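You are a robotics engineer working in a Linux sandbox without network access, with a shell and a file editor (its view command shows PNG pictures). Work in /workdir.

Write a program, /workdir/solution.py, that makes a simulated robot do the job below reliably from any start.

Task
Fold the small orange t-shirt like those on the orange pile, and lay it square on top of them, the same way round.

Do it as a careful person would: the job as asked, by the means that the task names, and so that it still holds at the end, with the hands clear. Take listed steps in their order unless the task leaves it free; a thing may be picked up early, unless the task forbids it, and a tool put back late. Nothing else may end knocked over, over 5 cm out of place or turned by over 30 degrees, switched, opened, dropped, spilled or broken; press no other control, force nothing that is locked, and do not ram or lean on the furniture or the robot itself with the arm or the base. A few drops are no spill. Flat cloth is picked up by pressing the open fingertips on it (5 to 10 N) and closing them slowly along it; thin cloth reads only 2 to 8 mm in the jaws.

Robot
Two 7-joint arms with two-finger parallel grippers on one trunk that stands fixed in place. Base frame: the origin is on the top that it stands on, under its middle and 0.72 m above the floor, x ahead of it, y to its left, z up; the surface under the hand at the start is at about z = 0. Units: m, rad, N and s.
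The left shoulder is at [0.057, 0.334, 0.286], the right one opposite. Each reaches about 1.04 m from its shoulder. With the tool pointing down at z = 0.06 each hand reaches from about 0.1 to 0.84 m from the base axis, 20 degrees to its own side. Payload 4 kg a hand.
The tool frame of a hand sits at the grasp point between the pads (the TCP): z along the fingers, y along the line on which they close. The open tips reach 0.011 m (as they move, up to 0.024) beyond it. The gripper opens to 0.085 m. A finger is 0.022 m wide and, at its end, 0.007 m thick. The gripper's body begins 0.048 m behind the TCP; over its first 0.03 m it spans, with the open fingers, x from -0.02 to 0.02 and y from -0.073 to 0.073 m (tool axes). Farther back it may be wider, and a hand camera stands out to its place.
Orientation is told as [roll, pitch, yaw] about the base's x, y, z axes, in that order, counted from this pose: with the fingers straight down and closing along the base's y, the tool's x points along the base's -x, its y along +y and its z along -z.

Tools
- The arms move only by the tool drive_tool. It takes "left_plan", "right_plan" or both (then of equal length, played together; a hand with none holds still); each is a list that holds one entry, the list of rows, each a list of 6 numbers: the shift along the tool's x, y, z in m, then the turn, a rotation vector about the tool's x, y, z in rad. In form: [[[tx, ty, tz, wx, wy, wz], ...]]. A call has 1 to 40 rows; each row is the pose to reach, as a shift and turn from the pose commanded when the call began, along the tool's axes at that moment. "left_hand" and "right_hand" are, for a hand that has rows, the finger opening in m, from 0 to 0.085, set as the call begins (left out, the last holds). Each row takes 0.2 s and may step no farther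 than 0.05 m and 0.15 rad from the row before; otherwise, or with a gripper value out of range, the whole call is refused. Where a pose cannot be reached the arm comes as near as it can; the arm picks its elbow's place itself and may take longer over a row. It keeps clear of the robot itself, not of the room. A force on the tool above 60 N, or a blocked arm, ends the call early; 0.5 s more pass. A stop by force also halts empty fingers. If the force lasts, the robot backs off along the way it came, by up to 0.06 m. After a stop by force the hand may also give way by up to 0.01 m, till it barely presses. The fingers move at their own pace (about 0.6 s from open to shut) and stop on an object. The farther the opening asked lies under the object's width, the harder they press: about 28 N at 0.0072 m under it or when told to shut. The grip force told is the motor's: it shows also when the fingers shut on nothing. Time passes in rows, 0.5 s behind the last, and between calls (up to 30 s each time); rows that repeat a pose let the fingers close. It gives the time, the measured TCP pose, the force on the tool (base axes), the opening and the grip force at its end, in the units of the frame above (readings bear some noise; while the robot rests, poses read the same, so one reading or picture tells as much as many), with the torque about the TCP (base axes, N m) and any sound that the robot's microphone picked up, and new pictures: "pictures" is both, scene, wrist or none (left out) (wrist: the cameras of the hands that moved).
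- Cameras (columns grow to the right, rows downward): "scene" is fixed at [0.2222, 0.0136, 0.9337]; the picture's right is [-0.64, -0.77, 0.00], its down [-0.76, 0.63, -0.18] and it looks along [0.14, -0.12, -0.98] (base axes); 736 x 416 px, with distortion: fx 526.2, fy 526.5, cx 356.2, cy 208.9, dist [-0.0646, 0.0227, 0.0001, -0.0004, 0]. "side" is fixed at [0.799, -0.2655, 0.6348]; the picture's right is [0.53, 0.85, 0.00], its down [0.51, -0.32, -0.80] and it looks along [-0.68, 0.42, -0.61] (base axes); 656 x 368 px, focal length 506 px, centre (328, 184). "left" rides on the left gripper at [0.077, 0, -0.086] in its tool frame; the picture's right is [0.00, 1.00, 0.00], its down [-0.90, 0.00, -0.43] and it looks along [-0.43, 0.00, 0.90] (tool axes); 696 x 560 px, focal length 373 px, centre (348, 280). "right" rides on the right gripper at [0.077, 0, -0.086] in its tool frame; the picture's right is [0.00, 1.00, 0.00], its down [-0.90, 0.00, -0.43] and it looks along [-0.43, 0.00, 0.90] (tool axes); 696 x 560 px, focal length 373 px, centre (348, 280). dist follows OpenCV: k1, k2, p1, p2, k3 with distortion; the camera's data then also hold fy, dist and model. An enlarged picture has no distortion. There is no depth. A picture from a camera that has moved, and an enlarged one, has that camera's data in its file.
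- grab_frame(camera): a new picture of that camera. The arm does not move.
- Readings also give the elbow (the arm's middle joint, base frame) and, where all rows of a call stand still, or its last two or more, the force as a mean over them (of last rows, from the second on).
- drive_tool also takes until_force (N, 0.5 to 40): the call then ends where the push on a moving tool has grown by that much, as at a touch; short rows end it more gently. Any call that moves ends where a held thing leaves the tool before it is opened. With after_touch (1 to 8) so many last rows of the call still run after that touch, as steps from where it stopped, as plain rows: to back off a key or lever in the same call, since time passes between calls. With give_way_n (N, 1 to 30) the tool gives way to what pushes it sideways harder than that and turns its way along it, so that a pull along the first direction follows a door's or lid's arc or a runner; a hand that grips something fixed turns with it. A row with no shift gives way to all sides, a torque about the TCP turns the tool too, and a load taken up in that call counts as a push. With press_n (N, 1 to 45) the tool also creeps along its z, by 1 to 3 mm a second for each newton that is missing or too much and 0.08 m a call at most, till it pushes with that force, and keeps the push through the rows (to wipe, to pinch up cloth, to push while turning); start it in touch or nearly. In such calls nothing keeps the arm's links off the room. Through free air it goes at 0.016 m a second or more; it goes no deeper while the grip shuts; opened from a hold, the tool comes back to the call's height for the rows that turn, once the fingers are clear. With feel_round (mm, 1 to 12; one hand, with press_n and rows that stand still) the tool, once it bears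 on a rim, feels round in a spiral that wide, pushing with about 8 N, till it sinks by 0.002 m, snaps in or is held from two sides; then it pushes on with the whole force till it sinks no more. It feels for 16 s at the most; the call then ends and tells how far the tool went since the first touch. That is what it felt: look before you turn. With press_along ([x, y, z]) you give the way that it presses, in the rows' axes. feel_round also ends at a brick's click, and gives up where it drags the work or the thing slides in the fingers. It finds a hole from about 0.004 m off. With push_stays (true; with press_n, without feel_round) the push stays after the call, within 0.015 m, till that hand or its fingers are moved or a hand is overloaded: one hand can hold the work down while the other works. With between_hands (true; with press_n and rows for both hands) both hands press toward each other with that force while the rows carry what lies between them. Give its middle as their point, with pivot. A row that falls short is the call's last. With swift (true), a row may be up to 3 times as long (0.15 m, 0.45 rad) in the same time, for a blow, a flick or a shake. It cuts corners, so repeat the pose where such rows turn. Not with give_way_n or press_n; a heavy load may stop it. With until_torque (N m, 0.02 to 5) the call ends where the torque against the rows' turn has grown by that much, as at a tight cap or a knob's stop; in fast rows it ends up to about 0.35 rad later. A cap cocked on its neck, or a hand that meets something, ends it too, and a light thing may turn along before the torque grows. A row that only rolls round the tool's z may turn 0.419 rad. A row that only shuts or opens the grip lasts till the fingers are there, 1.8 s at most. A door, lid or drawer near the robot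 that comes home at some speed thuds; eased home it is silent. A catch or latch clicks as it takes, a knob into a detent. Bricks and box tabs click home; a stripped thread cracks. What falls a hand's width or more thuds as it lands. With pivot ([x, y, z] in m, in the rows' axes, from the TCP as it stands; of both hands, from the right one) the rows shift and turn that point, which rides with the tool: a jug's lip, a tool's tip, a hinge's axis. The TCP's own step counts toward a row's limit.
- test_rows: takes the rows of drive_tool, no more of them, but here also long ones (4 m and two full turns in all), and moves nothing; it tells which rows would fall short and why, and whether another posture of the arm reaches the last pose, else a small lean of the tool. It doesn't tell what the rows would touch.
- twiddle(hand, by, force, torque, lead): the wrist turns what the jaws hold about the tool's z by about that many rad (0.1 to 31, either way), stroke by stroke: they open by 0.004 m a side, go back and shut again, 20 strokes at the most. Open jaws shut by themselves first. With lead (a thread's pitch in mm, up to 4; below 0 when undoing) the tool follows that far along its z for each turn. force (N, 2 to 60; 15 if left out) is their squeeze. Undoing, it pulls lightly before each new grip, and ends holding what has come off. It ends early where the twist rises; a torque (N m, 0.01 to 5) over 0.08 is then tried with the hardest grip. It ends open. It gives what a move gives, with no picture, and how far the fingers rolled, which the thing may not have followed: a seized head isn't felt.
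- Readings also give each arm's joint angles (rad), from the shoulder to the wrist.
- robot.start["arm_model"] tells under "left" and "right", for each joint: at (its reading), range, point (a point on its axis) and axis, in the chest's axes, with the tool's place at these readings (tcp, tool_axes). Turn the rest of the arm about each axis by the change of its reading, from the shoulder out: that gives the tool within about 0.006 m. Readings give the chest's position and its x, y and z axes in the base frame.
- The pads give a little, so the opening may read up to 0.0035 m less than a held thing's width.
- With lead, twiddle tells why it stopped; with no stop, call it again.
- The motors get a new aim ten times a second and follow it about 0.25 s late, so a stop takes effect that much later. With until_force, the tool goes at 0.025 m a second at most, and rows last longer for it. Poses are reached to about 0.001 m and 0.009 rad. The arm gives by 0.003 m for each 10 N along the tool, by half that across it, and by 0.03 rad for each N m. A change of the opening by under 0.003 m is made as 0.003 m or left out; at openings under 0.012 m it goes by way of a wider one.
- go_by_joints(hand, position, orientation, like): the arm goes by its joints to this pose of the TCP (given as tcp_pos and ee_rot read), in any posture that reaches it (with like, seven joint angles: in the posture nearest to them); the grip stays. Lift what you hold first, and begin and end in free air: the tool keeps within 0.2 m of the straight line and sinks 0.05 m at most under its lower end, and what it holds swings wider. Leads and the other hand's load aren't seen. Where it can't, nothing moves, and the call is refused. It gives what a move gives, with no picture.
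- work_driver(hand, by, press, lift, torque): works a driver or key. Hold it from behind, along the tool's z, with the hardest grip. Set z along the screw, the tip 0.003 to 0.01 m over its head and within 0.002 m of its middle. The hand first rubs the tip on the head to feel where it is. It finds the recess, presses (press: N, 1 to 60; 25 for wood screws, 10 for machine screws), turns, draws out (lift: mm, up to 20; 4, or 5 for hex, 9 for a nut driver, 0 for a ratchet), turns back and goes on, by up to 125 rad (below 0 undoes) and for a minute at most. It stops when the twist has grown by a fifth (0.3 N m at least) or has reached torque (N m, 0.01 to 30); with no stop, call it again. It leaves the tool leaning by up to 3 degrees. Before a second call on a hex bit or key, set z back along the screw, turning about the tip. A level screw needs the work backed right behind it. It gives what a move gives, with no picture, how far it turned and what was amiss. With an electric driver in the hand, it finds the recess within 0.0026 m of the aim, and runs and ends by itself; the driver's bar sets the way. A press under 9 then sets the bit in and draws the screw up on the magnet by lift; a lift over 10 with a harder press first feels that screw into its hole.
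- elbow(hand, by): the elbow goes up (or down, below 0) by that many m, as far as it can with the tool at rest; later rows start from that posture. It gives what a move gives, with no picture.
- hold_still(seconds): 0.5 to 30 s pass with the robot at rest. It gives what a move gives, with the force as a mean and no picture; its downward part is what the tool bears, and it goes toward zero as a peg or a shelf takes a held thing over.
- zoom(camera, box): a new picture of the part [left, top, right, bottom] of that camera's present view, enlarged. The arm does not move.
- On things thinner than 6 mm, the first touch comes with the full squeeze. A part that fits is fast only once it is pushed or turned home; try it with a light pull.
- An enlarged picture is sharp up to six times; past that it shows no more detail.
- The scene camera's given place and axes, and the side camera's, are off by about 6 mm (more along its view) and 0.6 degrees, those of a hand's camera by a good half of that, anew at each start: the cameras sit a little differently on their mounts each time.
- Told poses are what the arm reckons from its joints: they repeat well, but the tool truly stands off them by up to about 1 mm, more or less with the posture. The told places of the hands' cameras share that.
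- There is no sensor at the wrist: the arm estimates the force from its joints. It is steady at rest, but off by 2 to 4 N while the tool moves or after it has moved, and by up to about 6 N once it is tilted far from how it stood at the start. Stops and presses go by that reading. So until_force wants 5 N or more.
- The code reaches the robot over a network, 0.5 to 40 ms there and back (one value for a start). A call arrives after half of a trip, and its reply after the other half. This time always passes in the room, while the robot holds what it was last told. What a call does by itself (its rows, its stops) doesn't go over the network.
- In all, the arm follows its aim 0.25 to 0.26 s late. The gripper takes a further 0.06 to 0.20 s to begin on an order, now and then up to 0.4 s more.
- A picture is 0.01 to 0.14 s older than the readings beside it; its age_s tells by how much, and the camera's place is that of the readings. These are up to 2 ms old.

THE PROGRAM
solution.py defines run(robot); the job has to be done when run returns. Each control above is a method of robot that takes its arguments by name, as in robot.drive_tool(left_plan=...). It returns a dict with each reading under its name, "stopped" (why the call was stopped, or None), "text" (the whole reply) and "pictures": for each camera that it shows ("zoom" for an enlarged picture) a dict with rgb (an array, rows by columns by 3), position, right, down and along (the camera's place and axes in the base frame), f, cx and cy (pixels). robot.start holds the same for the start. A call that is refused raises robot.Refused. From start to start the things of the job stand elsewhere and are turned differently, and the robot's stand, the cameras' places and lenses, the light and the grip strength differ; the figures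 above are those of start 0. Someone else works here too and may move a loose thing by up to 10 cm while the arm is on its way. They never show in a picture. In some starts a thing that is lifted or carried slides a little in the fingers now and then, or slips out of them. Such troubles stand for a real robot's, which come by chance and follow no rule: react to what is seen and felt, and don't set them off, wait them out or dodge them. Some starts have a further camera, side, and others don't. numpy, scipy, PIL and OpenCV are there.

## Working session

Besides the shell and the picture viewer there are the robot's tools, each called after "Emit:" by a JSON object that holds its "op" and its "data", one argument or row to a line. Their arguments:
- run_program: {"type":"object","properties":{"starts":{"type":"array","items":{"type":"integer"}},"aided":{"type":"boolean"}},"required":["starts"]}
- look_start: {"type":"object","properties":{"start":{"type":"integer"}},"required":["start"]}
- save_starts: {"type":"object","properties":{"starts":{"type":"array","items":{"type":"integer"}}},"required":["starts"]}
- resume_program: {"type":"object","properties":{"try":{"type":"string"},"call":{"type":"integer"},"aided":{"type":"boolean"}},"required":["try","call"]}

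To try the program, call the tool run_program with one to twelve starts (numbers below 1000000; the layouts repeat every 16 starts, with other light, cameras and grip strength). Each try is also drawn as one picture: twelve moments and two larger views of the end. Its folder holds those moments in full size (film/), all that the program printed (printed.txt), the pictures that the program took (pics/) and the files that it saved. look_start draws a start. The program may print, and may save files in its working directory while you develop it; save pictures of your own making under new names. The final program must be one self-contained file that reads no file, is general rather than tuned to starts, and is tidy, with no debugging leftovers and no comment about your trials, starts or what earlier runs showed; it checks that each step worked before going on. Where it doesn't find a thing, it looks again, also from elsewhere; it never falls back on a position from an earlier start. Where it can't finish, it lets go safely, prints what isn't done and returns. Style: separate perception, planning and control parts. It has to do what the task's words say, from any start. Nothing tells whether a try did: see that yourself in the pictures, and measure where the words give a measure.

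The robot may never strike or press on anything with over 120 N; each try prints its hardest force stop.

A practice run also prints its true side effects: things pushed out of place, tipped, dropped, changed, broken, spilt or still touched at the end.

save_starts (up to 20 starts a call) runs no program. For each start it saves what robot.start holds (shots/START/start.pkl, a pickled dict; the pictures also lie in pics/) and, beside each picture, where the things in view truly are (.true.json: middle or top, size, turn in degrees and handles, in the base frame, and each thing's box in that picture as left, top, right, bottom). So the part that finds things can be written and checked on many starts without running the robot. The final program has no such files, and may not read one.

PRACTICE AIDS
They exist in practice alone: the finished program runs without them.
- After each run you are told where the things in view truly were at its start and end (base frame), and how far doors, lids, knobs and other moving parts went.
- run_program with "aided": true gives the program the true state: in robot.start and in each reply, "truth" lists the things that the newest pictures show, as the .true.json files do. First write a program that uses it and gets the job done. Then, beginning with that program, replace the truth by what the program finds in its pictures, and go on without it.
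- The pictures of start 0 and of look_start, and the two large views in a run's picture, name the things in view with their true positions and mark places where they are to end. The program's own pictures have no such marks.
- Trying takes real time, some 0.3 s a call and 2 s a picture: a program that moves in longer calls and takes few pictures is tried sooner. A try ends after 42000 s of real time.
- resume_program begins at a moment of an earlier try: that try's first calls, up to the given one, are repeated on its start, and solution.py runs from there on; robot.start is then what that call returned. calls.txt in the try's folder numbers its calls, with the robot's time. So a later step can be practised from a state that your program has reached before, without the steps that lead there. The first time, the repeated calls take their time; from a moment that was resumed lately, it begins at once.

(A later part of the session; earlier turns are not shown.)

```bash
cd /workdir/dev; cat s3_arm.py
```

```text
# =========================================================================== planning: the arms

HAND_BALLS = (((0, 0, -0.24), 0.05), ((0, 0, -0.17), 0.05), ((0, 0, -0.11), 0.048), ((0, 0.035, -0.06), 0.032),
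              ((0, -0.035, -0.06), 0.032), ((0, 0, 0), 0.022), ((0.077, 0, -0.095), 0.035),
              ((0.06, 0.025, -0.16), 0.035), ((0.06, -0.025, -0.16), 0.035))
POST_BALLS = [((0, 0, 0.02), 0.055), ((0.035, 0, 0.075), 0.045), ((-0.03, 0, 0.075), 0.05)] + [
    ((-0.25 * z, 0, z), 0.035) for z in np.arange(0.12, 0.9, 0.05)]


class Arm:
    """Kinematics of one arm, for many postures at once."""

    def __init__(self, start, hand):
        model = start["arm_model"][hand]
        chest, axes = np.array(start["chest position"]), np.array(start["chest axes"])
        self.zero, self.limits = np.array(model["at"]), np.array(model["range"])
        self.points = np.array(model["point"]) @ axes + chest
        self.axes = np.array([unit(a) for a in np.array(model["axis"]) @ axes])
        self.tcp = np.array(model["tcp"]) @ axes + chest
        self.tool = (np.array(model["tool_axes"]) @ axes).T
        self.cross = np.array([np.cross(np.eye(3), a) for a in self.axes])
        self.shoulder = self.points[1]
        self.side = np.sign(self.shoulder[1])

    def forward(self, q):
        """TCP, tool axes, joint points and joint axes."""
        turn, shift = np.broadcast_to(np.eye(3), (len(q), 3, 3)), np.zeros((len(q), 3))
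        points, axes = [], []
        for i in range(7):
            point = turn @ self.points[i] + shift
            points.append(point)
            axes.append(turn @ self.axes[i])
            d = (q[:, i] - self.zero[i])[:, None, None]
            turn = turn @ (np.eye(3) + np.sin(d) * self.cross[i] + (1 - np.cos(d)) * (self.cross[i] @ self.cross[i]))
            shift = point - turn @ self.points[i]
        return turn @ self.tcp + shift, turn @ self.tool, np.stack(points, 1), np.stack(axes, 1)

    def solve(self, q, tcp, tool, rounds):
        """Least joint steps toward a pose, within the limits; gives the postures and their misses."""
        low, high = self.limits[:, 0] + 0.02, self.limits[:, 1] - 0.02
        for k in range(rounds + 1):
            place, now, points, axes = self.forward(q)
            error = np.hstack([tcp - place, Rotation.from_matrix(tool @ now.transpose(0, 2, 1)).as_rotvec()])
            miss = norm(error[:, :3]) + 0.2 * norm(error[:, 3:])
            if k == rounds:
                return q, miss
            jacobian = np.concatenate([np.cross(axes, place[:, None] - points), axes], 2)
            for _ in range(2):
                square = jacobian.transpose(0, 2, 1) @ jacobian + 1e-4 * np.eye(6)
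                step = (jacobian @ np.linalg.solve(square, error[..., None]))[..., 0]
                stuck = ((q <= low) & (step < 0)) | ((q >= high) & (step > 0))
                if not stuck.any():
                    break
                jacobian = jacobian * ~stuck[..., None]
            step /= np.maximum(1, np.abs(step).max(1, keepdims=True) / 0.6)
            q = np.clip(q + step, low, high)

    def postures(self, way):
        """Different elbow-up postures that reach a pose."""
        tcp, tool = tool_poses([way])
        bearing = -self.side * angle_of(tcp[0] - self.shoulder)
        seeds = np.array([[bearing + 1.2 * swing, 0.5, swing, 1.7, -0.4 * swing, 1.1, roll]
                          for swing in (-1.7, -1.2, -0.8, -0.4, 0.0, 0.5, 1.0) for roll in (-2.2, 0.0, 2.2)])
        seeds[:, 0] = wrap(seeds[:, 0])
        q, miss = self.solve(np.clip(seeds, *self.limits.T), tcp, tool, 16)
        q = q[miss < 0.002]
        return q[np.unique(np.round(q / 0.3), axis=0, return_index=True)[1]]

    def follow(self, q, rows):
        """Postures along the rows (posture, row, joint) and a cost that grows near the limits."""
        track, worst = [], np.zeros(len(q))
        for tcp, tool in zip(*tool_poses(rows)):
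            new, miss = self.solve(q, tcp, tool, 2)
            worst = np.maximum(worst, miss + 0.02 * excess(np.abs(new - q).max(1), 0.45))
            track.append(new)
            q = new
        track = np.stack(track, 1)
        room = np.minimum(track - self.limits[:, 0], self.limits[:, 1] - track).min(1)
        return track, 13 * (excess(0.3, room) ** 2).sum(1) + 1000 * excess(worst, 0.002)

    def leans(self, tip, leans):
        """A rough cost of reaching a point with each of these leans, and points along the arm (lean, point, 3)."""
        upper, fore = norm(self.points[3] - self.shoulder), norm(self.points[5] - self.points[3])
        angle = norm(leans)[:, None]
        fingers = np.hstack([leans * np.sinc(angle / np.pi), -np.cos(angle)])
        wrist = tip - (norm(self.tcp - self.points[5]) + TIP) * fingers
        reach = norm(wrist - self.shoulder)[:, None]
        out = (wrist - self.shoulder) / reach
        up = [0.0, 0.0, 1.0] - out[:, 2:] * out
        along = np.minimum(upper, (upper ** 2 + reach ** 2 - fore ** 2) / (2 * reach))
        elbow = self.shoulder + along * out + np.sqrt(excess(upper ** 2, along ** 2)) * up / norm(up)[:, None]
        bend = np.arccos(np.clip(((wrist - elbow) * fingers).sum(1) / norm(wrist - elbow), -1, 1))
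        strain = (excess(reach[:, 0], 0.69) + excess(0.275, reach[:, 0]) + 0.3 * excess(bend, 1.75)
                  + excess(0.08, norm((wrist - self.shoulder)[:, :2])))
        points = [tip - 0.12 * fingers, tip - 0.22 * fingers] + [wrist + s * (elbow - wrist) for s in (0, 0.3, 0.6, 1)]
        return 60 * strain + 2 * angle[:, 0] + 2 * angle[:, 0] ** 2, np.stack(points, 1)

    def body(self, q):
        """Balls that cover the arm and its hand: centres (..., ball, 3) and radii."""
        tcp, tool, points, _ = self.forward(q.reshape(-1, 7))
        shoulder, elbow, wrist = points[:, 1], points[:, 3], points[:, 5]
        balls = [(shoulder + s * (elbow - shoulder), 0.055) for s in (0.3, 0.55, 0.8, 1.0)]
        balls += [(elbow + s * (wrist - elbow), 0.052) for s in (0.25, 0.5, 0.75, 1.0)]
        balls += [(tcp + tool @ np.array(offset), radius) for offset, radius in HAND_BALLS]
        centres = np.stack([b[0] for b in balls], 1)
        return centres.reshape(q.shape[:-1] + centres.shape[1:]), np.array([b[1] for b in balls])


HOVER = 0.15         # the height from which a hand comes down on cloth
APART = 0.26         # how far apart the hands are where each can move by its joints
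OPEN, LOOSE = 0.085, 0.024       # the fingers' opening for looking and for letting go
EASY, SNUG, TIGHT = 10.0, 13.0, 16.0     # limits for the cost of a plan
# How cloth is pinched at an edge: the opening, how far inside the edge its middle lies, the tilt that brings the outer
# finger down beside a thick edge, and the least that the jaws must then hold.
Grip = namedtuple("Grip", "bite inset tilt least")
THIN, THICK = Grip(0.032, 0.008, 0.0, 0.001), Grip(0.04, 0.013, 0.1, 0.0036)
THING_HEIGHT = 0.05  # how high the other things on the table are taken to be
LOW_BALLS = np.array([(0, 0.024, 0, 0.016), (0, -0.024, 0, 0.016), (0, 0.035, -0.06, 0.028), (0, -0.035, -0.06, 0.028),
                      (0.077, 0, -0.095, 0.03)])
LEANS = disc(1.05, 0.06)
GAZE = unit([-0.19, 0.0, 0.98])      # the middle of what a hand's camera sees past the fingers, in tool axes
EYE, EYE_AXES = np.array([0.077, 0.0, -0.086]), np.array([[0.0, 1.0, 0.0], [-0.9, 0.0, -0.43], [-0.43, 0.0, 0.9]])


def least_gap(centres, radii, other_centres, other_radii):
    """The least gap between two sets of balls at each moment."""
    return (norm(centres[..., :, None, :] - other_centres[..., None, :, :])
            - radii[:, None] - other_radii).min((-1, -2))


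def crowding(gap):
    return (excess(0.025, gap) / 0.012) ** 2 + 1500 * excess(-0.003, gap)


# Routes by hand from a pinch to a release, with their cost and, if any, a function for the cost of later steps.
Candidate = namedtuple("Candidate", "cost routes sequel", defaults=[None])


class Plan:
    """Routes for the hands, and the postures in which to begin them. Each route runs: clear of the other hand,
    over the spot, pinch, ..., release, off the cloth, up, clear of the other hand."""

    def __init__(self, cost, routes, postures):
        self.cost, self.postures, self.grip = cost, postures, THIN
        self.approach, self.over, self.pinch, self.release = (
            {hand: route[k] for hand, route in routes.items()} for k in (0, 1, 2, -4))
        self.carry = {hand: route[3:-3] for hand, route in routes.items()}
        self.retreat = {hand: route[-3:] for hand, route in routes.items()}


class Planner:
    """Finds postures and leans with which the arms can follow routes and keep clear of the robot."""

    def __init__(self, start, table):
        self.table = table
        self.arms = {hand: Arm(start, hand) for hand in HANDS}
        self.barred = {hand: [] for hand in HANDS}       # places that a hand has failed to reach
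        fixed = POST_BALLS + [(at_height(arm.shoulder, z), 0.055) for arm in self.arms.values()
                              for z in (0.03, 0.09, 0.15, 0.21, 0.27)]
        self.fixed = np.array([ball[0] for ball in fixed], float), np.array([ball[1] for ball in fixed])

    def balls(self, joints, openings):
        """Balls that cover all of the robot that can get into a picture."""
        parts = [self.fixed]
        for hand, arm in self.arms.items():
            centres, radii = arm.body(joints[hand])
            tcp, tool = arm.forward(joints[hand][None])[:2]
            fingers = np.array([(0, side * (openings[hand] / 2 + out), z, radius) for side in (-1, 1) for out, z, radius
                                in ((0.004, 0.008, 0.016), (0.006, -0.006, 0.017), (0.008, -0.022, 0.02))])
            solid = radii > 0.025
            parts += [(centres[solid], radii[solid]), (tcp[0] + fingers[:, :3] @ tool[0].T, fingers[:, 3])]
        return np.vstack([part[0] for part in parts]), np.concatenate([part[1] for part in parts])

    def beside_robot(self, points):
        """How far points of the table lie from the robot's fixed parts."""
        low = self.fixed[0][:, 2] < 0.3
        return (norm(points[..., None, :2] - self.fixed[0][low, :2]) - self.fixed[1][low]).min(-1)

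    def strain(self, hand, points):
        """A rough cost of pinching cloth at these points."""
        away = norm(points - self.arms[hand].shoulder[:2])
        return ((excess(0.26, away) / 0.05) ** 2 + (excess(away, 0.68) / 0.07) ** 2
                + (excess(0.135, norm(points - [0.03, 0.0])) / 0.02) ** 2 + (excess(0.0, points[..., 0]) / 0.05) ** 2)

    def pair_strain(self, left, right):
        crossed = excess(right[..., 1] - left[..., 1], 0) / (0.3 * norm(left - right))
        return self.strain("left", left) + self.strain("right", right) + crossed ** 2

    def posture_cost(self, hand, track):
        """Cost of the arm's nearness to the robot's fixed parts, the table and barred places; and its balls."""
        centres, radii = self.arms[hand].body(track)
        gap = least_gap(centres[..., 2:, :], radii[2:], *self.fixed).min(1)
        low = excess(0.45, centres[..., 3, 2].min(1)) + excess(0.18, centres[..., 7, 2].min(1))
        barred = sum(norm(centres - place).min((1, 2)) < 0.06 for place in self.barred[hand][-5:])
        return crowding(gap) + 10 * low + 2 * barred, centres, radii

    def clutter(self, rows):
        """Cost of the hand's nearness to other things and to the table's edge, where it is down at the table."""
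        rows = [way for way in rows if way.tip[2] < 0.028]
        if not rows:
            return 0.0
        tcp, tool = tool_poses(rows)
        centres = tcp[:, None] + LOW_BALLS[:, :3] @ tool.transpose(0, 2, 1)
        gap = np.maximum(centres[..., 2] - THING_HEIGHT, self.table.clearance(centres[..., :2])) - LOW_BALLS[:, 3]
        room = self.table.room(np.array([way.tip[:2] for way in rows]))
        short = np.array([excess(0.005, gap.min()), excess(0.022, room.min())])
        return ((short / 0.004) ** 2 + 1500 * excess(short, 0.009)).sum()

    def options(self, hand, rows, now, limit):
        """The best few ways to follow rows, with the hand either way round: (cost, flip, posture, balls)."""
        arm, found = self.arms[hand], []
        for flip in (0.0, np.pi):
            flipped = [way.but(yaw=way.yaw + flip) for way in rows]
            clutter = self.clutter(flipped)
            postures = arm.postures(flipped[0]) if clutter < limit else []
            if len(postures):
                track, cost = arm.follow(postures, flipped)
                extra, centres, radii = self.posture_cost(hand, track[:, ::2])
                cost += extra + clutter + 0.05 * np.abs(postures - now).max(1)
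                found += [(cost[i], flip, postures[i], (centres[i], radii)) for i in np.argsort(cost)[:6]]
        return [option for option in found if option[0] < limit]

    def shortlist(self, hand, way, pinching=False):
        """The leans that best bring a pose into reach, their rough costs, and points along the arm for each.
        For a pinch, both fingers stay level."""
        leans = np.outer(np.arange(-10, 11) * 0.06, heading(way.yaw)) if pinching else LEANS
        cost, points = self.arms[hand].leans(way.tip, leans)
        few = np.argsort(cost)[:70]
        return leans[few], cost[few] + crowding(least_gap(points[few], np.full(6, 0.05), *self.fixed)), points[few]

    def leaning(self, ways, pinching=False, margin=0.015):
        """Poses for one or both hands with the least leans that bring them into reach and keep the arms apart."""
        shortlists = [self.shortlist(hand, way, pinching) for hand, way in ways.items()]
        if len(ways) == 1 or norm(ways["left"].tip - ways["right"].tip) > 0.45:
            picks = [np.argmin(cost) for _, cost, _ in shortlists]
        else:
            (_, cost_a, points_a), (_, cost_b, points_b) = shortlists
            gap = least_gap(points_a[:, None], np.full(6, 0.055), points_b[None], np.full(6, 0.055))
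            picks = np.unravel_index(np.argmin(cost_a[:, None] + cost_b + crowding(gap - margin)), gap.shape)
        return {hand: way.but(lean=leans[pick] + pinching * way.lean)
                for (hand, way), (leans, _, _), pick in zip(ways.items(), shortlists, picks)}

    def parting(self, hand, way, other):
        """Poses to which a hand can draw away from the other one, each with a rough cost."""
        away = angle_of(way.tip - other.tip)
        moves = [np.zeros(2)] + [far * heading(away + turn) for far in (0.08, 0.16) for turn in (-0.8, 0.0, 0.8)]
        ways = [way.but(xy=way.tip[:2] + move) for move in moves]
        return [(self.shortlist(hand, way)[1].min() + 20 * excess(0.08, self.beside_robot(way.tip)) + 10 * move @ move, way)
                for way, move in zip(ways, moves)]

    def rising(self, ways):
        """The poses over the hands' places: straight above them, and from there clear of each other."""
        above = {hand: way.but(z=HOVER + excess(way.tip[2], 0.03)) for hand, way in ways.items()}
        if len(ways) == 1 or norm(ways["left"].tip - ways["right"].tip) > APART:
            return [above, above]
        pairs = itertools.product(*(self.parting(hand, way, above[OTHER[hand]]) for hand, way in above.items()))
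        pair = min(pairs, key=lambda pair: pair[0][0] + pair[1][0] + 60 * excess(APART, norm(pair[0][1].tip - pair[1][1].tip)))
        return [above, self.leaning({hand: way for hand, (_, way) in zip(above, pair)})]

    def plan(self, routes, joints, limit, margin=0.015):
        """The plan for these routes, or None. If the arms crowd each other, they are leant farther apart."""
        stations = [self.leaning(dict(zip(routes, ways)), k == 0, margin) for k, ways in enumerate(zip(*routes.values()))]
        stations = self.rising(stations[0])[::-1] + stations + self.rising(stations[-1])
        leant = {hand: [station[hand] for station in stations] for hand in routes}
        rows, choices = in_rows({hand: route[:1] + route for hand, route in leant.items()}), []
        tips = [np.array([way.tip for way in ways]) for ways in rows.values()]
        snag = (excess(0.035, self.beside_robot(np.linspace(tips[0], tips[-1], 7)).min()) / 0.025) ** 2
        for hand in HANDS:
            if hand in rows:
                choices.append(self.options(hand, rows[hand], joints[hand], limit))
            else:
                posture = self.parked(hand, joints)[1]
                choices.append([(0.0, 0.0, posture, self.arms[hand].body(posture))])
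            if not choices[-1]:
                return None
        cost, pair = min(((a[0] + b[0] + crowding(least_gap(*a[3], *b[3]).min()), (a, b))
                          for a, b in itertools.product(*choices)), key=lambda choice: choice[0])
        chosen = dict(zip(HANDS, pair))
        cost += snag + sum(2 * norm(route[2].lean) for route in leant.values())
        turned = {hand: [way.but(yaw=way.yaw + chosen[hand][1]) for way in route] for hand, route in leant.items()}
        plans = [Plan(cost, turned, {hand: chosen[hand][2] for hand in HANDS})] * int(cost < limit)
        if len(routes) == 2 and margin < 0.09 and -0.04 < least_gap(*pair[0][3], *pair[1][3]).min() < 0.008:
            plans += filter(None, [self.plan(routes, joints, limit, margin + 0.04)])
        return min(plans, key=lambda plan: plan.cost, default=None)

    def best(self, candidates, joints, limit):
        """The best plan among candidates, or None if none costs less than the limit."""
        best, found = None, 0
        for candidate in sorted(candidates, key=lambda candidate: candidate.cost)[:50]:
            if best and (candidate.cost + 0.4 > best.cost or found > 9):
                break
            plan = self.plan(candidate.routes, joints, limit)
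            if plan:
                found += 1
                plan.cost += candidate.cost
                if candidate.sequel and (best is None or plan.cost < best.cost):
                    plan.cost += candidate.sequel()
                best = plan if best is None or plan.cost < best.cost else best
        return best

    def nearest(self, hand, way, now):
        """The best posture for one pose: (cost, posture)."""
        arm = self.arms[hand]
        postures = arm.postures(way)
        if not len(postures):
            return np.inf, now
        cost = (arm.follow(postures, [way])[1] + self.posture_cost(hand, postures[:, None])[0]
                + 0.1 * np.abs(postures - now).max(1) + 0.02 * np.abs(postures - now).sum(1))
        return cost.min(), postures[np.argmin(cost)]

    def parked(self, hand, joints):
        """A pose out of the other hand's way, and its posture."""
        arm = self.arms[hand]
        spot = arm.shoulder[:2] + [0.29, 0.12 * arm.side]
        tcp, tool = arm.forward(joints[hand][None])[:2]
        now = Way.of_tool(tcp[0], tool[0])
        if norm(now.tip - at_height(spot, 0.28)) < 0.03:
            return now, joints[hand]
        ways = [Way(spot, 0.28, now.yaw + turn) for turn in (0.0, -1.2, 1.2)]
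        costs, postures = zip(*[self.nearest(hand, way, joints[hand]) for way in ways])
        return ways[np.argmin(costs)], postures[np.argmin(costs)]

    def glide(self, hand, start, goal, joints, like):
        """The route between two poses that best keeps clear of the robot and ends near this posture; and the posture
        at its end."""
        arm, other, found = self.arms[hand], self.arms[OTHER[hand]].body(joints[OTHER[hand]]), []
        for ahead, up, turns in itertools.product((0.0, 0.12, 0.25), (0.0, 0.1), (-1, 0, 1)):
            end = goal.but(yaw=start.yaw + wrap(goal.yaw - start.yaw) + 2 * np.pi * turns)
            via = start.toward(end, 0.5)
            route = [self.leaning({hand: via.but(xy=via.tip[:2] + [ahead, 0], z=via.tip[2] + up)})[hand], end]
            (track,), (cost,) = arm.follow(joints[hand][None], in_rows({hand: [start] + route})[hand])
            centres, radii = arm.body(track)
            gaps = np.array([least_gap(centres[:, 2:], radii[2:], *self.fixed), least_gap(centres, radii, *other)])
            cost += crowding(gaps - 0.015).mean() + np.abs(track[-1] - like).max() + ahead + up
            found.append((cost, route, track[-1]))
        return min(found, key=lambda choice: choice[0])[1:]

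    def viewpoint(self, wanted, height, joints, not_from=()):
        """The hand that can best look at these points of the table, and goals (pose, posture) for both hands."""
        spot, found = (wanted.min(0) + wanted.max(0)) / 2, []
        rest = {hand: self.parked(hand, joints) for hand in HANDS}
        for hand, yaw in itertools.product(HANDS, np.arange(8) * np.pi / 4):
            way = Way(spot, height, yaw)
            for _ in range(8):
                way = self.leaning({hand: way})[hand]
                (tcp,), (tool,) = tool_poses([way])
                eye, gaze = tcp + tool @ EYE, tool @ GAZE
                miss = spot - (eye - gaze * eye[2] / min(gaze[2], -0.3))[:2]
                way = way.but(xy=way.tip[:2] + 0.5 * miss)
            cost, posture = self.nearest(hand, way, joints[hand])
            goals = {**rest, hand: (way, posture)}
            postures = {name: goal[1] for name, goal in goals.items()}
            rays = at_height(wanted, 0.0) - eye
            x, y, z = EYE_AXES @ tool.T @ rays.T
            lost = (np.abs(x) > 0.88 * z) | (y < -0.72 * z) | (y > 0.7 * z) | behind_balls(
                eye, rays / norm(rays)[:, None], *self.balls(postures, dict.fromkeys(HANDS, OPEN)))
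            gap = least_gap(*self.arms["left"].body(postures["left"]), *self.arms["right"].body(postures["right"]))
            cost += 15 * lost.mean() + 4 * (norm(eye[:2] - spot) / eye[2]) ** 2 + crowding(gap)
            found.append((cost + sum(20 * excess(0.15, norm(eye - used)) for used in not_from), hand, goals))
        return min(found, key=lambda choice: choice[0])[1:]

    def sequence(self, goals, joints):
        """Moves (hand, pose, posture) that bring both arms to their goals and keep them clear of each other."""
        aside = {hand: self.parked(hand, joints) for hand in HANDS}
        found = []
        for parked in ((), HANDS[:1], HANDS[1:], HANDS, HANDS[::-1]):
            for order in (HANDS, HANDS[::-1]):
                moves = [(hand, *aside[hand]) for hand in parked] + [(hand, *goals[hand]) for hand in order]
                now, gap = dict(joints), 0.02
                for hand, _, posture in moves:
                    track = now[hand] + np.linspace(0, 1, 20)[2:, None] * (posture - now[hand])
                    other = self.arms[OTHER[hand]].body(now[OTHER[hand]])
                    gap = min(gap, least_gap(*self.arms[hand].body(track), *other).min())
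                    now[hand] = posture
                found.append((0.003 * len(parked) - gap, moves))
        return min(found, key=lambda choice: choice[0])[1]
```

```bash
cd /workdir/dev; cat t49.py t34.py t33.py wrap.py c1.py
```

```text
"""t49.py batch starts: replans the logged steps with the present code"""
from t34 import *
from types import SimpleNamespace as NS
def replay(d,only=None,verbose=False):
    S,L=steps(d); sites=[]; out=[]; holds=[]; ends=[]; folded=[]
    for k,s in enumerate(S):
        if 'short' not in s or s['short'] in('relay','off'): continue
        if only is None or k in only:
            job,_=job_from(d,k); job.sites=sites; job.holds=list(holds); job.last_ends=ends; job.folded=list(folded); t=time.time()
            if verbose:
                best=job.planner.best
                def spy(c,j,l):
                    p=best(c,j,l); print('  plan',p and round(p.cost,1),len(c))
                    if not p: [(print('   cand %.1f'%x.cost),why(job.planner,x.routes,j)) for x in sorted(c,key=lambda x:x.cost)[:2]]
                    return p
                job.planner.best=spy
            try: st=job.next_step(NS(shape=Shape(s['outline']),print_at=s['print_at'],whole=True)); new=f"{st.detail if st.name==LAY_OUT else st.name[5:9]} {st.plan.cost:.0f}"
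            except Setback as e: new='NONE'; st=None
            sites=job.sites; out.append(f"{k}:{s['short'].replace('fold ','')[:6]} {s['cost']:.0f}>{new}")
            if st and st.name==FOLD_SIDE: folded=job.folded+[st.detail]
        if s['name']==LAY_OUT and 'calls' in s and any(c['args'].get('left_hand')==0 or c['args'].get('right_hand')==0 for c in s['calls']): holds.append(s['short']); ends=[r[-1,:2] for r in s['routes'].values()]
    print(d[-2:],' | '.join(out),'|| sites',*[f"{np.degrees(s.frame.angle):.0f}°{np.round(s.frame.origin,2)} {s.cost:.1f};" for s in sorted(sites,key=lambda s:s.cost)[:2]],len(sites),flush=True)
if __name__=='__main__':
    for n in sys.argv[2:]:
        n,*ks=n.split('.'); replay(f'../runs/{sys.argv[1]}_start{n}',list(map(int,ks)) or None,bool(ks))
"""t34.py dir step: why first_fold refuses"""
from t33 import *
from show import steps
class R: pass
def job_from(d,k):
    S,L=steps(d); s=S[k]; r=R(); r.start={**[e for e in L if e['kind']=='start'][0]['r'],'pictures':{}}; job=Job(r)
    job.table.update(np.where(np.unpackbits(s['free'])[:650*900].reshape(650,900)>0,TABLE,THING))
    e=[e for e in L if e['kind']=='pile' and e['box']][0]; from types import SimpleNamespace as NS
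    job.pile=NS(top=e['top'],print_at=e['print_at'],box=Box(Shape(e['outline']),e['box'][1])); job.find_pile=lambda:None
    job.hands.reading=[e for e in L if e['kind']=='call' and e['n']<=s['n']][-1]['r']; job.angle=s['angle']
    return job,s
if __name__=='__main__':
  for k in map(int,sys.argv[2:]):
    job,s=job_from(sys.argv[1],k); best=job.planner.best
    def spy(c,j,l):
        p=best(c,j,l); print('  plan',p and round(p.cost,1))
        if not p: [why(job.planner,x.routes,j) for x in c]
        return p
    job.planner.best=spy
    sh=Shape(s['outline']); f,m=body_frame(sh,(find_collar(sh),find_hem(sh))); print(k,'misfit %.3f'%m,f and (f.origin.round(2),np.degrees(f.angle).round()))
    if f and m<0.025: [job.folder.side_of(sh,f,k,False) for k in (1,-1)]; print('cost',job.folder.cost(f,SNUG))
from t23 import *
from data import states
def job_at(s):
    n=int(s['run'].split('start')[-1]); L=load(s['run']); st=start(n) if os.path.exists(f'/workdir/shots/{n}') else None
    class R: pass
    r=R(); r.start={**[e for e in L if e['kind']=='start'][0]['r'],'pictures':{}}; job=Job(r)
    job.table.update(np.where(np.unpackbits(s['free'])[:650*900].reshape(650,900)>0,TABLE,THING))
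    e=[e for e in L if e['kind']=='pile' and e['box']][0]; from types import SimpleNamespace as NS
    job.pile=NS(top=e['top'],print_at=e['print_at'],box=Box(Shape(e['outline']),e['box'][1])); job.find_pile=lambda:None
    job.hands.reading=[e for e in L if e['kind']=='call' and e['n']<=s['n']][-1]['r']; job.angle=s['angle']
    return job
if __name__=='__main__':
  for s in states(['012*']):
    if s['id'] in sys.argv[1:]:
        job=job_at(s); best=job.planner.best
        def spy(c,j):
            p=best(c,j)
            if not p: [why(job.planner,x.routes,j) for x in c]
            return p
        job.planner.best=spy
        b=Box(s['patch'].shape,job.angle); print(s['id'],'box %.3f %.3f filled %.2f out %.3f'%(b.width,b.length,b.filled,b.sticks_out),b.frame.origin.round(2),np.degrees(b.frame.angle).round())
        name,plan=job.next_fold(s['patch']); print('  ->',name,plan and plan.cost)


# ---- development logging
import pickle, time, traceback
def _log(kind, **data):
    with open("log.pkl", "ab") as f:
        pickle.dump({"kind": kind, **data}, f)
def _pic(p):
    return {**{k: v for k, v in p.items() if k != "rgb"}, "jpg": cv2.imencode(".jpg", np.ascontiguousarray(p["rgb"][..., ::-1]), [1, 95])[1]}
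def _way(w):
    return np.r_[w.tip, w.yaw, w.lean]
class _Robot:
    def __init__(self, robot):
        self.robot, self.start, self.Refused, self.n, self.truth, self.film = robot, robot.start, robot.Refused, 0, robot.start.get("truth"), False
    def __getattr__(self, name):
        def call(**k):
            if self.film and name == "drive_tool" and "pictures" not in k and len((k.get("left_plan") or k["right_plan"])[0]) > 8:
                k["pictures"] = "both"
            try:
                r = getattr(self.robot, name)(**k)
            except self.Refused as e:
                _log("refused", name=name, text=str(e), args=k)
                raise
            self.n += 1
            self.truth = r.get("truth") or self.truth
            _log("call", name=name, n=self.n, args=k, r={a: b for a, b in r.items() if a not in ("pictures", "text")},
                 pics={c: _pic(p) for c, p in (r.get("pictures") or {}).items()})
            return r
        return call
def run(robot):
    t0 = time.time()
    robot = _Robot(robot)
    _log("start", r={a: b for a, b in robot.start.items() if a not in ("pictures", "text")})
    if not robot.start["pictures"]:
        robot.start = {**robot.start, "pictures": {**robot.grab_frame(camera="scene")["pictures"]}}
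    job = Job(robot)
    decide, carry_out, measure, take_off, names = job.next_step, job.hands.carry_out, job.measure_pile, job.take_off_pile, []
    def seen(outline, print_at=None, whole=True):
        _log("seen", n=robot.n, outline=outline, print_at=print_at, whole=whole, truth=robot.truth, angle=job.angle,
             free=np.packbits(job.table.to_rim > 0), t=job.hands.reading["time_s"], clock=time.time() - t0)
    def spy_step(patch):
        t = time.process_time()
        seen(patch.shape.outline, patch.print_at, patch.whole)
        step = name, plan, detail = decide(patch)
        names.append(detail if name == LAY_OUT else name)
        print("#" + names[-1])
        _log("plan", name=name, short=names[-1], cost=plan.cost, cpu=time.process_time() - t, refused=job.refused, grip=tuple(plan.grip),
             routes={h: np.array([_way(w) for w in [plan.pinch[h]] + plan.carry[h]]) for h in plan.pinch})
        return step
    def spy_take_off(stack):
        seen(job.pile.box.rim())
        _log("plan", name="off", short="off", routes={})
        if not TAKE_OFF:
            raise StopIteration
        take_off(stack)
    def spy_carry(plan):
        robot.film = True
        try:
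            carry_out(plan)
        finally:
            robot.film = False
    def spy_pile(spot):
        p = measure(spot)
        _log("pile", n=robot.n, top=p.top, print_at=p.print_at, outline=p.seen.shape.outline, truth=robot.truth,
             box=p.box and (p.box.frame.origin, p.box.frame.angle, p.box.width, p.box.length, p.box.sticks_out))
        return p
    job.next_step, job.hands.carry_out, job.measure_pile, job.take_off_pile = spy_step, spy_carry, spy_pile, spy_take_off
    import io, contextlib
    out = io.StringIO()
    with contextlib.redirect_stdout(out):
        try:
            configure(job, int(round(robot.start["left_tcp_pos"][0] * 1e4)) + int(round(robot.start["right_tcp_pos"][2] * 1e4)))
            for k in range(CAP):
                late = time.time() - t0 - 60 * MINUTES
                if late > 0 and (job.angle is None or late > 2100) and not job.on_pile:
                    patch = job.find_shirt()
                    seen(patch.shape.outline, patch.print_at, patch.whole)
                    break
                try:
                    job.step()
                    if job.steps_left <= 0:
                        print("DONE" if job.done else "GAVE UP")
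                        break
                except (Setback, robot.Refused) as trouble:
                    _log("setback", text=str(trouble), n=robot.n)
                    print("setback:", trouble)
                    job.sites = []
        except StopIteration:
            pass
        except Exception:
            print("EXC", traceback.format_exc()[-400:])
    _log("end", text=out.getvalue())
    lines = [l for l in out.getvalue().splitlines() if l not in (LAY_OUT, FOLD_SIDE, FOLD_HEM, TRANSFER)]
    for a, b in ((FOLD_SIDE, "S"), (FOLD_HEM, "H"), (TRANSFER, "T"), ("#", ""), ("setback: the", "!"), ("take it off the pile", "off"),
                 ("on the pile: print off by", "p"), (" mm", ""), ("overhang", "o"), ("larger by", "l"), ("sticking out", "s"), (" degrees", "")):
        lines = [l.replace(a, b) for l in lines]
    print(" | ".join(lines)[-600:])
CAP, MINUTES, TAKE_OFF = 30, 140, True
def configure(job, key):
    pass
```

```bash
cd /workdir/dev; cat s2_see.py
```

```text
# =========================================================================== perception: pictures

UNSEEN, THING, TABLE, CLOTH, WHITE = range(5)
CELL, MAP_CORNER, MAP_SIZE = 0.002, np.array([-0.4, -0.9]), (650, 900)
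MAP = (MAP_CORNER + CELL * np.moveaxis(np.indices(MAP_SIZE), 0, -1)).astype(np.float32)


def distance_to(mask):
    """How many cells each cell lies from the mask."""
    return cv2.distanceTransform((~mask).astype(np.uint8), cv2.DIST_L2, 5)


def map_mask(polygon):
    mask = np.zeros(MAP_SIZE, np.uint8)
    cv2.fillPoly(mask, [np.round((polygon - MAP_CORNER)[:, ::-1] / CELL).astype(np.int32)], 1)
    return mask > 0


def label_pixels(rgb, hidden):
    """Sorts pixels by how their colour differs from the table's, which is the cool one in the picture.
    Where the red is overexposed, it is taken to be the cloth's if the green and the blue fit."""
    colour = cv2.GaussianBlur(rgb.astype(np.float32), (0, 0), 0.8) + 4
    red, yellow = np.moveaxis(np.log(colour[..., :2] / colour[..., 1:]), -1, 0)
    warmth = cv2.GaussianBlur(red + yellow, (0, 0), 1.5)
    cool = (warmth < 0.3) & (colour[..., 1] > 40) & ~hidden
    if cool.sum() < 2000:
        return np.full(hidden.shape, UNSEEN, np.uint8)
    red, yellow = red - np.percentile(red[cool], 35), yellow - np.median(yellow[cool])
    glaring = colour[..., 0] > 249
    guessed = glaring & (red < 0.7) & (yellow > 0.35) & (colour[..., 1] < 0.95 * np.percentile(colour[cool][:, 1], 80))
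    red[guessed] = 0.7
    parts = ndimage.label(ndimage.binary_opening((red > 0.53) & (yellow > 0.3) & ~hidden))[0]
    core, around = np.zeros_like(hidden), np.zeros_like(hidden)
    for index in np.flatnonzero(np.bincount(parts.ravel())[1:] > 300) + 1:
        part = parts == index
        ring = (np.abs(distance_to(part) - 18) < 12) & (parts == 0) & ~hidden
        sure = guessed[part].mean() < 0.5 or distance_to(~part).max() > 22
        if sure and 0.58 < red[part].mean() < 0.97 and cool[ring].sum() > 0.45 * ring.sum() + 100:
            core, around = core | part, around | (ring & cool)
    if not core.any():
        return np.full(hidden.shape, UNSEEN, np.uint8)
    table, away = np.median(colour[around], 0), distance_to(core)
    white = colour[..., 0] > max(0.85 * np.median(colour[core][:, 0]), 1.35 * table[0])
    white = (white & (red > np.median(red[around]) + 0.1) & (yellow < 0.33)) | (glaring & (colour[..., 2] > 225))
    labels = np.full(hidden.shape, THING, np.uint8)
    warmer = warmth - np.median(warmth[around])
    labels[(-0.45 < warmer) & (warmer < 0.11) & (colour[..., 1] > 0.35 * table[1])] = TABLE
    labels[ndimage.binary_opening(white) & (away < 20)] = WHITE
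    labels[(red > np.median(red[core]) - 0.26) & (yellow > 0.25) & (away < 4)] = CLOTH
    labels[hidden] = UNSEEN
    return labels


class View:
    """One picture with its pixels labelled; what the robot itself hides counts as unseen."""

    def __init__(self, picture, centres, radii):
        self.picture, self.position = picture, np.array(picture["position"], float)
        self.axes = np.array([picture[name] for name in ("right", "down", "along")], float)
        rows, columns = picture["rgb"].shape[:2]
        v, u = np.mgrid[1.5:rows:4, 1.5:columns:4]
        rays = at_height(np.stack([u - picture["cx"], v - picture["cy"]], -1), picture["f"]) @ self.axes
        hidden = behind_balls(self.position, rays / norm(rays)[..., None], centres, radii)
        self.labels = label_pixels(picture["rgb"], np.kron(hidden, np.ones((4, 4)))[:rows, :columns] > 0)

    def labels_at(self, points, z):
        """The labels of a grid of points on the level at this height."""
        picture = self.picture
        seen = (at_height(points, z) - self.position) @ self.axes.T
        depth = np.maximum(seen[..., 2], 1e-3)
        x, y = np.clip(seen[..., 0] / depth, -1.2, 1.2), np.clip(seen[..., 1] / depth, -1.2, 1.2)
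        if picture.get("dist") is not None:
            k1, k2, p1, p2, k3 = (list(picture["dist"]) + [0.0] * 5)[:5]
            r = x * x + y * y
            radial = 1 + r * (k1 + r * (k2 + r * k3))
            x, y = (x * radial + 2 * p1 * x * y + p2 * (r + 2 * x * x),
                    y * radial + p1 * (r + 2 * y * y) + 2 * p2 * x * y)
        u = np.where(seen[..., 2] > 0.02, picture["cx"] + picture["f"] * x, -9)
        v = picture["cy"] + picture.get("fy", picture["f"]) * y
        return cv2.remap(self.labels, u.astype(np.float32), v.astype(np.float32), cv2.INTER_NEAREST)

    def onto_level(self, points, z):
        """Where points are seen to lie on the level at this height."""
        rays = points - self.position
        return (self.position + rays * (z - self.position[2]) / rays[..., 2:])[..., :2]


def from_above(views, z=0.004, pile=None):
    """A map of labels from some views, the first ones counting first. The pile's cloth is left out."""
    labels = np.zeros(MAP_SIZE, np.uint8)
    for view in views:
        seen = view.labels_at(MAP, z)
        if pile is not None:
            rim = pile.box.rim(0.012)
            shadow = np.vstack([rim, view.onto_level(at_height(rim, pile.top), z)]).astype(np.float32)
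            seen[map_mask(cv2.convexHull(shadow)[:, 0]) & (seen >= CLOTH)] = THING
        labels = np.where(labels == UNSEEN, seen, labels)
    return labels


class Patch:
    """A piece of orange cloth on a map: its shape, where it runs out of sight and where its print shows."""

    def __init__(self, cells, labels):
        self.shape = Shape(MAP_CORNER + CELL * cells)
        self.cut = MAP_CORNER + CELL * cells[distance_to(labels == UNSEEN)[tuple(cells.T)] < 3]
        self.whole = len(self.cut) < 4
        inside = map_mask(self.shape.outline)
        marks, count = ndimage.label(inside & (labels != CLOTH) & (labels != UNSEEN))
        white = ndimage.sum(labels == WHITE, marks, np.arange(1, count + 1)) * CELL ** 2
        shows = count > 0 and white.max() > 1e-4
        self.print_at = MAP[marks == 1 + np.argmax(white)].mean(0).astype(float) if shows else None


def patches_on(labels, parted=False):
    """The pieces of cloth on a map, the largest first. With `parted`, those that only touch count as two."""
    cloth = labels == CLOTH
    near_print = distance_to((labels == WHITE) & (distance_to(cloth) < 3)) < 18
    closed = distance_to(distance_to(cloth) > 18) > 18
    mask = ndimage.binary_opening(ndimage.binary_fill_holes(cloth | (closed & near_print)), iterations=2)
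    if parted:
        cores = ndimage.label(distance_to(~mask) > 0.06 / CELL)[0]
        nearest = cores[tuple(ndimage.distance_transform_edt(cores == 0, return_indices=True)[1])]
        mask &= ndimage.maximum_filter(nearest, 3) == ndimage.minimum_filter(nearest, 3)
    outlines = cv2.findContours(mask.astype(np.uint8), cv2.RETR_EXTERNAL, cv2.CHAIN_APPROX_NONE)[0]
    outlines = sorted(outlines, key=cv2.contourArea, reverse=True)[:4]
    return [Patch(o[:, 0, ::-1], labels) for o in outlines if cv2.contourArea(o) * CELL ** 2 > 0.004]


class TableTop:
    """Where the table is known to be free, but for the shirt itself."""

    def __init__(self):
        self.bare, self.free = np.zeros(MAP_SIZE, bool), np.zeros(MAP_SIZE, bool)
        self.to_rim = self.to_things = None

    def update(self, labels, shirt=None):
        free = labels == TABLE
        self.bare = np.where(free | (labels == THING), cv2.medianBlur(free.astype(np.uint8), 9) > 0, self.bare)
        if shirt is not None:
            free |= distance_to(map_mask(shirt.shape.outline)) < 6
        self.free = np.where(labels == UNSEEN, self.free, free)
        top = self.extent()
        smooth = (cv2.medianBlur(self.free.astype(np.uint8), 9) > 0) & top
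        self.to_rim = (distance_to(~smooth) - distance_to(smooth)) * np.float32(CELL)
        self.to_things = distance_to(~smooth & (distance_to(~top) > 10)) * np.float32(CELL)

    def extent(self):
        """The whole top: the hull of the largest bare piece, without spurs that run onto things beyond its edge."""
        pieces = ndimage.label(self.bare)[0]
        piece = ndimage.binary_fill_holes(self.bare & (pieces == np.argmax(np.bincount(pieces[self.bare], minlength=1))))
        points = MAP[piece & (distance_to(distance_to(~piece) > 0.04 / CELL) < 0.06 / CELL)]
        return map_mask(cv2.convexHull(points)[:, 0]) if len(points) else piece

    def room(self, points):
        """How far points are from anything else and from the table's edge; below 0 where it is not free."""
        return sample(self.to_rim, (np.asarray(points) - MAP_CORNER) / CELL)

    def clearance(self, points):
        """How far points are from the other things on the table."""
        return sample(self.to_things, (np.asarray(points) - MAP_CORNER) / CELL)


# =========================================================================== perception: folded shirts

class Box:
    """The rectangle that a folded shirt fills. Its frame lies at the middle of the collar end."""
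    COLLAR = 0.012       # how far the collar's tips stand out of that end

    def __init__(self, shape, angle):
        edge = evenly(shape.outline, 0.003)
        directions = angle_of(np.roll(edge, -6, 0) - np.roll(edge, 6, 0))
        for window in (0.35, 0.2, 0.12, 0.12):
            off = wrap(4 * (directions - angle)) / 4
            angle += np.average(off, weights=np.exp(-(off / window) ** 2) + 1e-9)
        frame, steps = Frame(shape.middle, angle), np.arange(-0.32, 0.32, 0.001)
        inside = shape.distance(frame.place(np.stack(np.meshgrid(steps, steps, indexing="ij"), -1))) < 0
        (left, right), (top, bottom) = self.usual_ends(inside.T, steps), self.usual_ends(inside, steps)
        self.frame = Frame(frame.place([(left + right) / 2, top - self.COLLAR]), angle)
        self.width, self.length = right - left, bottom - top + self.COLLAR
        self.middle = self.frame.place([0, self.length / 2])
        self.inside = evenly(self.rim(-0.022), 0.005)
        self.filled = float(np.mean(shape.distance(evenly(self.rim(-0.018), 0.005)) < 0))
        self.sticks_out = float(self.beyond(edge).max())

    @staticmethod
    def usual_ends(lines, steps):
        lines = lines[lines.sum(1) > 0.6 * np.percentile(lines.sum(1)[lines.any(1)], 70)]
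        return np.median(steps[lines.argmax(1)]), np.median(steps[::-1][lines[:, ::-1].argmax(1)])

    def rim(self, margin=0.0):
        x = self.width / 2 + margin
        top = -margin + (self.COLLAR if margin < 0 else 0)
        return self.frame.place([[-x, top], [x, top], [x, self.length + margin], [-x, self.length + margin]])

    def beyond(self, points):
        """How far points lie outside."""
        half = np.array([self.width, self.length]) / 2
        return (np.abs(self.frame.local(points) - [0, half[1]]) - half).max(-1)


def folded_box(patch):
    """The box of a folded shirt whose print shows, or None if the patch is no such thing. The print lies nearer to
    the fold than to the collar."""
    if patch.print_at is None:
        return None
    corners = cv2.boxPoints(cv2.minAreaRect(patch.shape.outline.astype(np.float32))).astype(float)
    along = max(map(unit, corners - np.roll(corners, 1, 0)), key=lambda side: side @ (patch.print_at - patch.shape.middle))
    box = Box(patch.shape, angle_of(along) - np.pi / 2)
    return box if box.filled > 0.85 and box.sticks_out < 0.04 and box.width < box.length < 0.32 else None


class Pile:
    """The pile of folded shirts, measured from two views taken side by side."""

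    def __init__(self, views, near):
        prints = [self.patch(view, 0.0, near).print_at for view in views]
        if any(point is None for point in prints):
            raise Setback("the print on the pile does not show")
        slopes = [(view.position[:2] - point) / view.position[2] for view, point in zip(views, prints)]
        apart = slopes[0] - slopes[1]
        self.top = float(np.clip((prints[1] - prints[0]) @ apart / (apart @ apart), 0.01, 0.2))
        self.print_at = prints[0] + self.top * slopes[0]
        self.seen = self.patch(views[0], self.top - 0.01, near)
        self.box = folded_box(self.seen)

    @staticmethod
    def patch(view, z, near):
        found = [p for p in patches_on(from_above([view], z), parted=True) if norm(p.shape.middle - near) < 0.2]
        if not found:
            raise Setback("the pile is not where it was")
        return min(found, key=lambda p: norm(p.shape.middle - near) + (p.print_at is None))


# =========================================================================== perception: the loose shirt

# The shirt's pattern, in m: across from its middle, and down from the collar's tips.
HALF_PATTERN = [(0.0, 0.016), (0.03, 0.012), (0.052, 0.0), (0.066, 0.011), (0.155, 0.049), (0.2, 0.069),
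                (0.25, 0.1), (0.2, 0.184), (0.16, 0.172), (0.157, 0.433)]
PATTERN = np.array(HALF_PATTERN + [(-x, y) for x, y in HALF_PATTERN[:0:-1]])
LENGTH, HALF_WIDTH = 0.433, 0.158
PRINT_SHIFT = -0.015    # where its print lies along the pile, from that of the shirts below, when it lies square
FLAT = Shape(PATTERN)
RIM = evenly(FLAT.outline, 0.005)
COLLAR_RIM = RIM[(np.abs(RIM[:, 0]) < 0.1) & (RIM[:, 1] < 0.1)]
TOP_RIM = RIM[(np.abs(RIM[:, 0]) < 0.15) & (RIM[:, 1] < 0.1)]
HEM_RIM = RIM[RIM[:, 1] > LENGTH - 0.06]
BODY_RIM = RIM[(np.abs(RIM[:, 0]) < 0.13) | (RIM[:, 1] > 0.2)]


def fitted(shape, rim, frame, reach=0.012):
    """The frame, near the given one, in which these points of a rim lie best on the outline."""
    for scale in np.geomspace(reach, 0.005, 8):
        points = frame.place(rim)
        slope = np.stack([shape.distance(points + d) - shape.distance(points - d) for d in 0.002 * np.eye(2)], 1) / 0.004
        middle, off = points.mean(0), shape.distance(points)
        lever = (points - middle)[:, ::-1] * MIRROR
        weights = 1 / (1 + (off / scale) ** 2)
        rates = np.column_stack([slope, (lever * slope).sum(1)]) * weights[:, None]
        step = np.linalg.solve(rates.T @ rates + np.diag([0.3, 0.3, 0.003]), -rates.T @ (off * weights))
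        frame = Frame(Frame(middle + step[:2], step[2]).place(frame.origin - middle), frame.angle + step[2])
    return frame


def agreement(shape, points, tolerance):
    """The share of the points that lie on the outline."""
    return np.exp(-(shape.distance(points) / tolerance) ** 2).mean(-1)


def onto_outline(shape, point, direction, reach):
    """Where a line that comes from outside along this direction meets the outline near the point, or None."""
    line = point + np.outer(np.arange(-reach, reach, 0.001), direction)
    inside = shape.distance(line) < 0
    return line[np.argmax(inside)] if inside.any() and not inside[0] else None


# A part of the shirt that shows in its outline: how sure that is, the pattern's frame there, and pairs of spots by
# which to take it, each given on the table and on the pattern.
Part = namedtuple("Part", "score frame handles")
NO_PART = Part(0.0, None, [])


def find_collar(shape):
    """The collar with the shoulders on either side of it."""
    edge = evenly(shape.outline, 0.004)
    before, after = np.roll(edge, 14, 0), np.roll(edge, -14, 0)
    frames = [Frame((a + b) / 2, angle_of(b - a)) for a, b in zip(before, after)]
    rough = agreement(shape, np.array([frame.place(COLLAR_RIM - [0, 0.003]) for frame in frames]), 0.007)
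    peaks = np.flatnonzero(rough == ndimage.maximum_filter1d(rough, 15, mode="wrap"))
    found = []
    for i, squeeze in itertools.product(peaks[np.argsort(-rough[peaks])][:6], ([1.0, 1.0], [0.88, 1.0])):
        rim = COLLAR_RIM * squeeze
        frame = fitted(shape, rim, frames[i], 0.007)
        notch, *tips = shape.distance(frame.place(np.array([[0, 0.008], [-0.05, 0.008], [0.05, 0.008]]) * squeeze))
        score = squeeze[0] * agreement(shape, frame.place(rim), 0.004) * np.clip((notch - max(tips)) / 0.007, 0, 1)
        handles = shoulder_handles(shape, frame)
        if handles:
            found.append(Part(score * np.interp(np.abs(handles[0][1, :, 0]).mean(), (0.08, 0.13), (0.6, 1)), frame, handles))
    return max(found, key=lambda part: part.score, default=NO_PART)


def collar_by_body(shape, frame):
    """The collar of a shirt that lies nearly flat in this frame, however rumpled the collar itself is."""
    frame = fitted(shape, TOP_RIM, frame, 0.025)
    handles = shoulder_handles(shape, frame)
    return Part(0.5, frame, handles) if handles else NO_PART


def shoulder_handles(shape, frame):
    return [np.stack(pair, 1) for pair in itertools.product(*(shoulder_spots(shape, frame, side) for side in (-1, 1)))]


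def shoulder_spots(shape, frame, side):
    """Spots just inside a shoulder's edge, the first as far out as that edge runs true; each with its pattern point."""
    found = []
    for x in np.arange(0.08, 0.165, 0.01):
        point = np.array([side * x, np.interp(x, *np.transpose(HALF_PATTERN[:6]))])
        edge = onto_outline(shape, frame.place(point), frame.axes[1], 0.008 + 0.3 * (x - 0.06))
        if edge is None:
            break
        found.append((edge + 0.009 * frame.axes[1], point + [0, 0.009]))
    return found[:max(1, len(found) - 2)][::-4]


def find_hem(shape):
    """The hem with its two corners."""
    found = []
    for (a, _, _), (b, _, _) in itertools.permutations(shape.tips(), 2):
        frame = Frame(Frame((a + b) / 2, angle_of(b - a)).place([0, -LENGTH]), angle_of(b - a))
        if abs(norm(b - a) - 2 * HALF_WIDTH + 0.01) < 0.035 and frame.local(shape.middle)[1] < LENGTH - 0.08:
            frame = fitted(shape, HEM_RIM, frame)
            points = np.array([[-1], [1]]) * [HALF_WIDTH - 0.014, 0] + [0, LENGTH - 0.008]
            corners = [corner_spot(shape, frame, point) for point in points]
            score = agreement(shape, frame.place(HEM_RIM), 0.012) * min(fit for _, fit in corners)
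            found.append(Part(score, frame, [(np.array([spot for spot, _ in corners]), points)]))
    return max(found, key=lambda part: part.score, default=NO_PART)


def corner_spot(shape, frame, point):
    """Where a point of the pattern lies when the rim near it is fitted by itself, and how well that fits."""
    rim = RIM[norm(RIM - point) < 0.05]
    frame = fitted(shape, rim, frame, 0.02)
    return frame.place(point), agreement(shape, frame.place(rim), 0.006)


def body_frame(shape, parts):
    """The frame in which the shirt's body fits its outline best, and how far that outline is off."""
    frames = [fitted(shape, BODY_RIM, part.frame, 0.02) for part in parts if part.score > 0.2]
    found = [(frame, np.percentile(np.abs(shape.distance(frame.place(BODY_RIM))), 93)) for frame in frames]
    return min(found, key=lambda fit: fit[1], default=(None, np.inf))


def sleeve_end(shape, frame, side):
    """The point of a sleeve that lies farthest out, in the shirt's frame."""
    edge = frame.local(shape.outline)
    edge = edge[edge[:, 1] < 0.22]
    return edge[np.argmax(side * edge[:, 0] - 0.15 * np.abs(edge[:, 1] - 0.08))]


def half_folded(shape, angle, side, crease):
    """For a shirt with this side folded in: its frame, and its crease's distance from the middle as a line over y."""
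    rim = BODY_RIM[side * BODY_RIM[:, 0] < 0.06]
    frame = fitted(shape, rim, Frame(Frame(shape.middle, angle).place([0.04 * side, -0.21]), angle), 0.025)
    heights = np.linspace(0.07, 0.39, 7)
    edge = [onto_outline(shape, frame.place([side * crease, y]), -side * frame.axes[0], 0.028) for y in heights]
    if agreement(shape, frame.place(rim), 0.012) < 0.65 or any(point is None for point in edge):
        return None
    return frame, np.polyfit(heights, np.abs(frame.local(edge)[:, 0]), 1)


def end_points(shape, box, margin):
    """Two points on the end of a folded shirt that is away from its collar, this far from its sides; in the box's frame."""
    points = []
    for side in (-1, 1):
        rim = onto_outline(shape, box.frame.place([side * box.width / 2, box.length - 0.04]), -side * box.frame.axes[0], 0.03)
        x = (side * box.width / 2 if rim is None else box.frame.local(rim)[0]) - side * margin
        end = onto_outline(shape, box.frame.place([x, box.length]), -box.frame.axes[1], 0.04)
        points.append([x, box.length if end is None else box.frame.local(end)[1]])
    return np.array(points)
```

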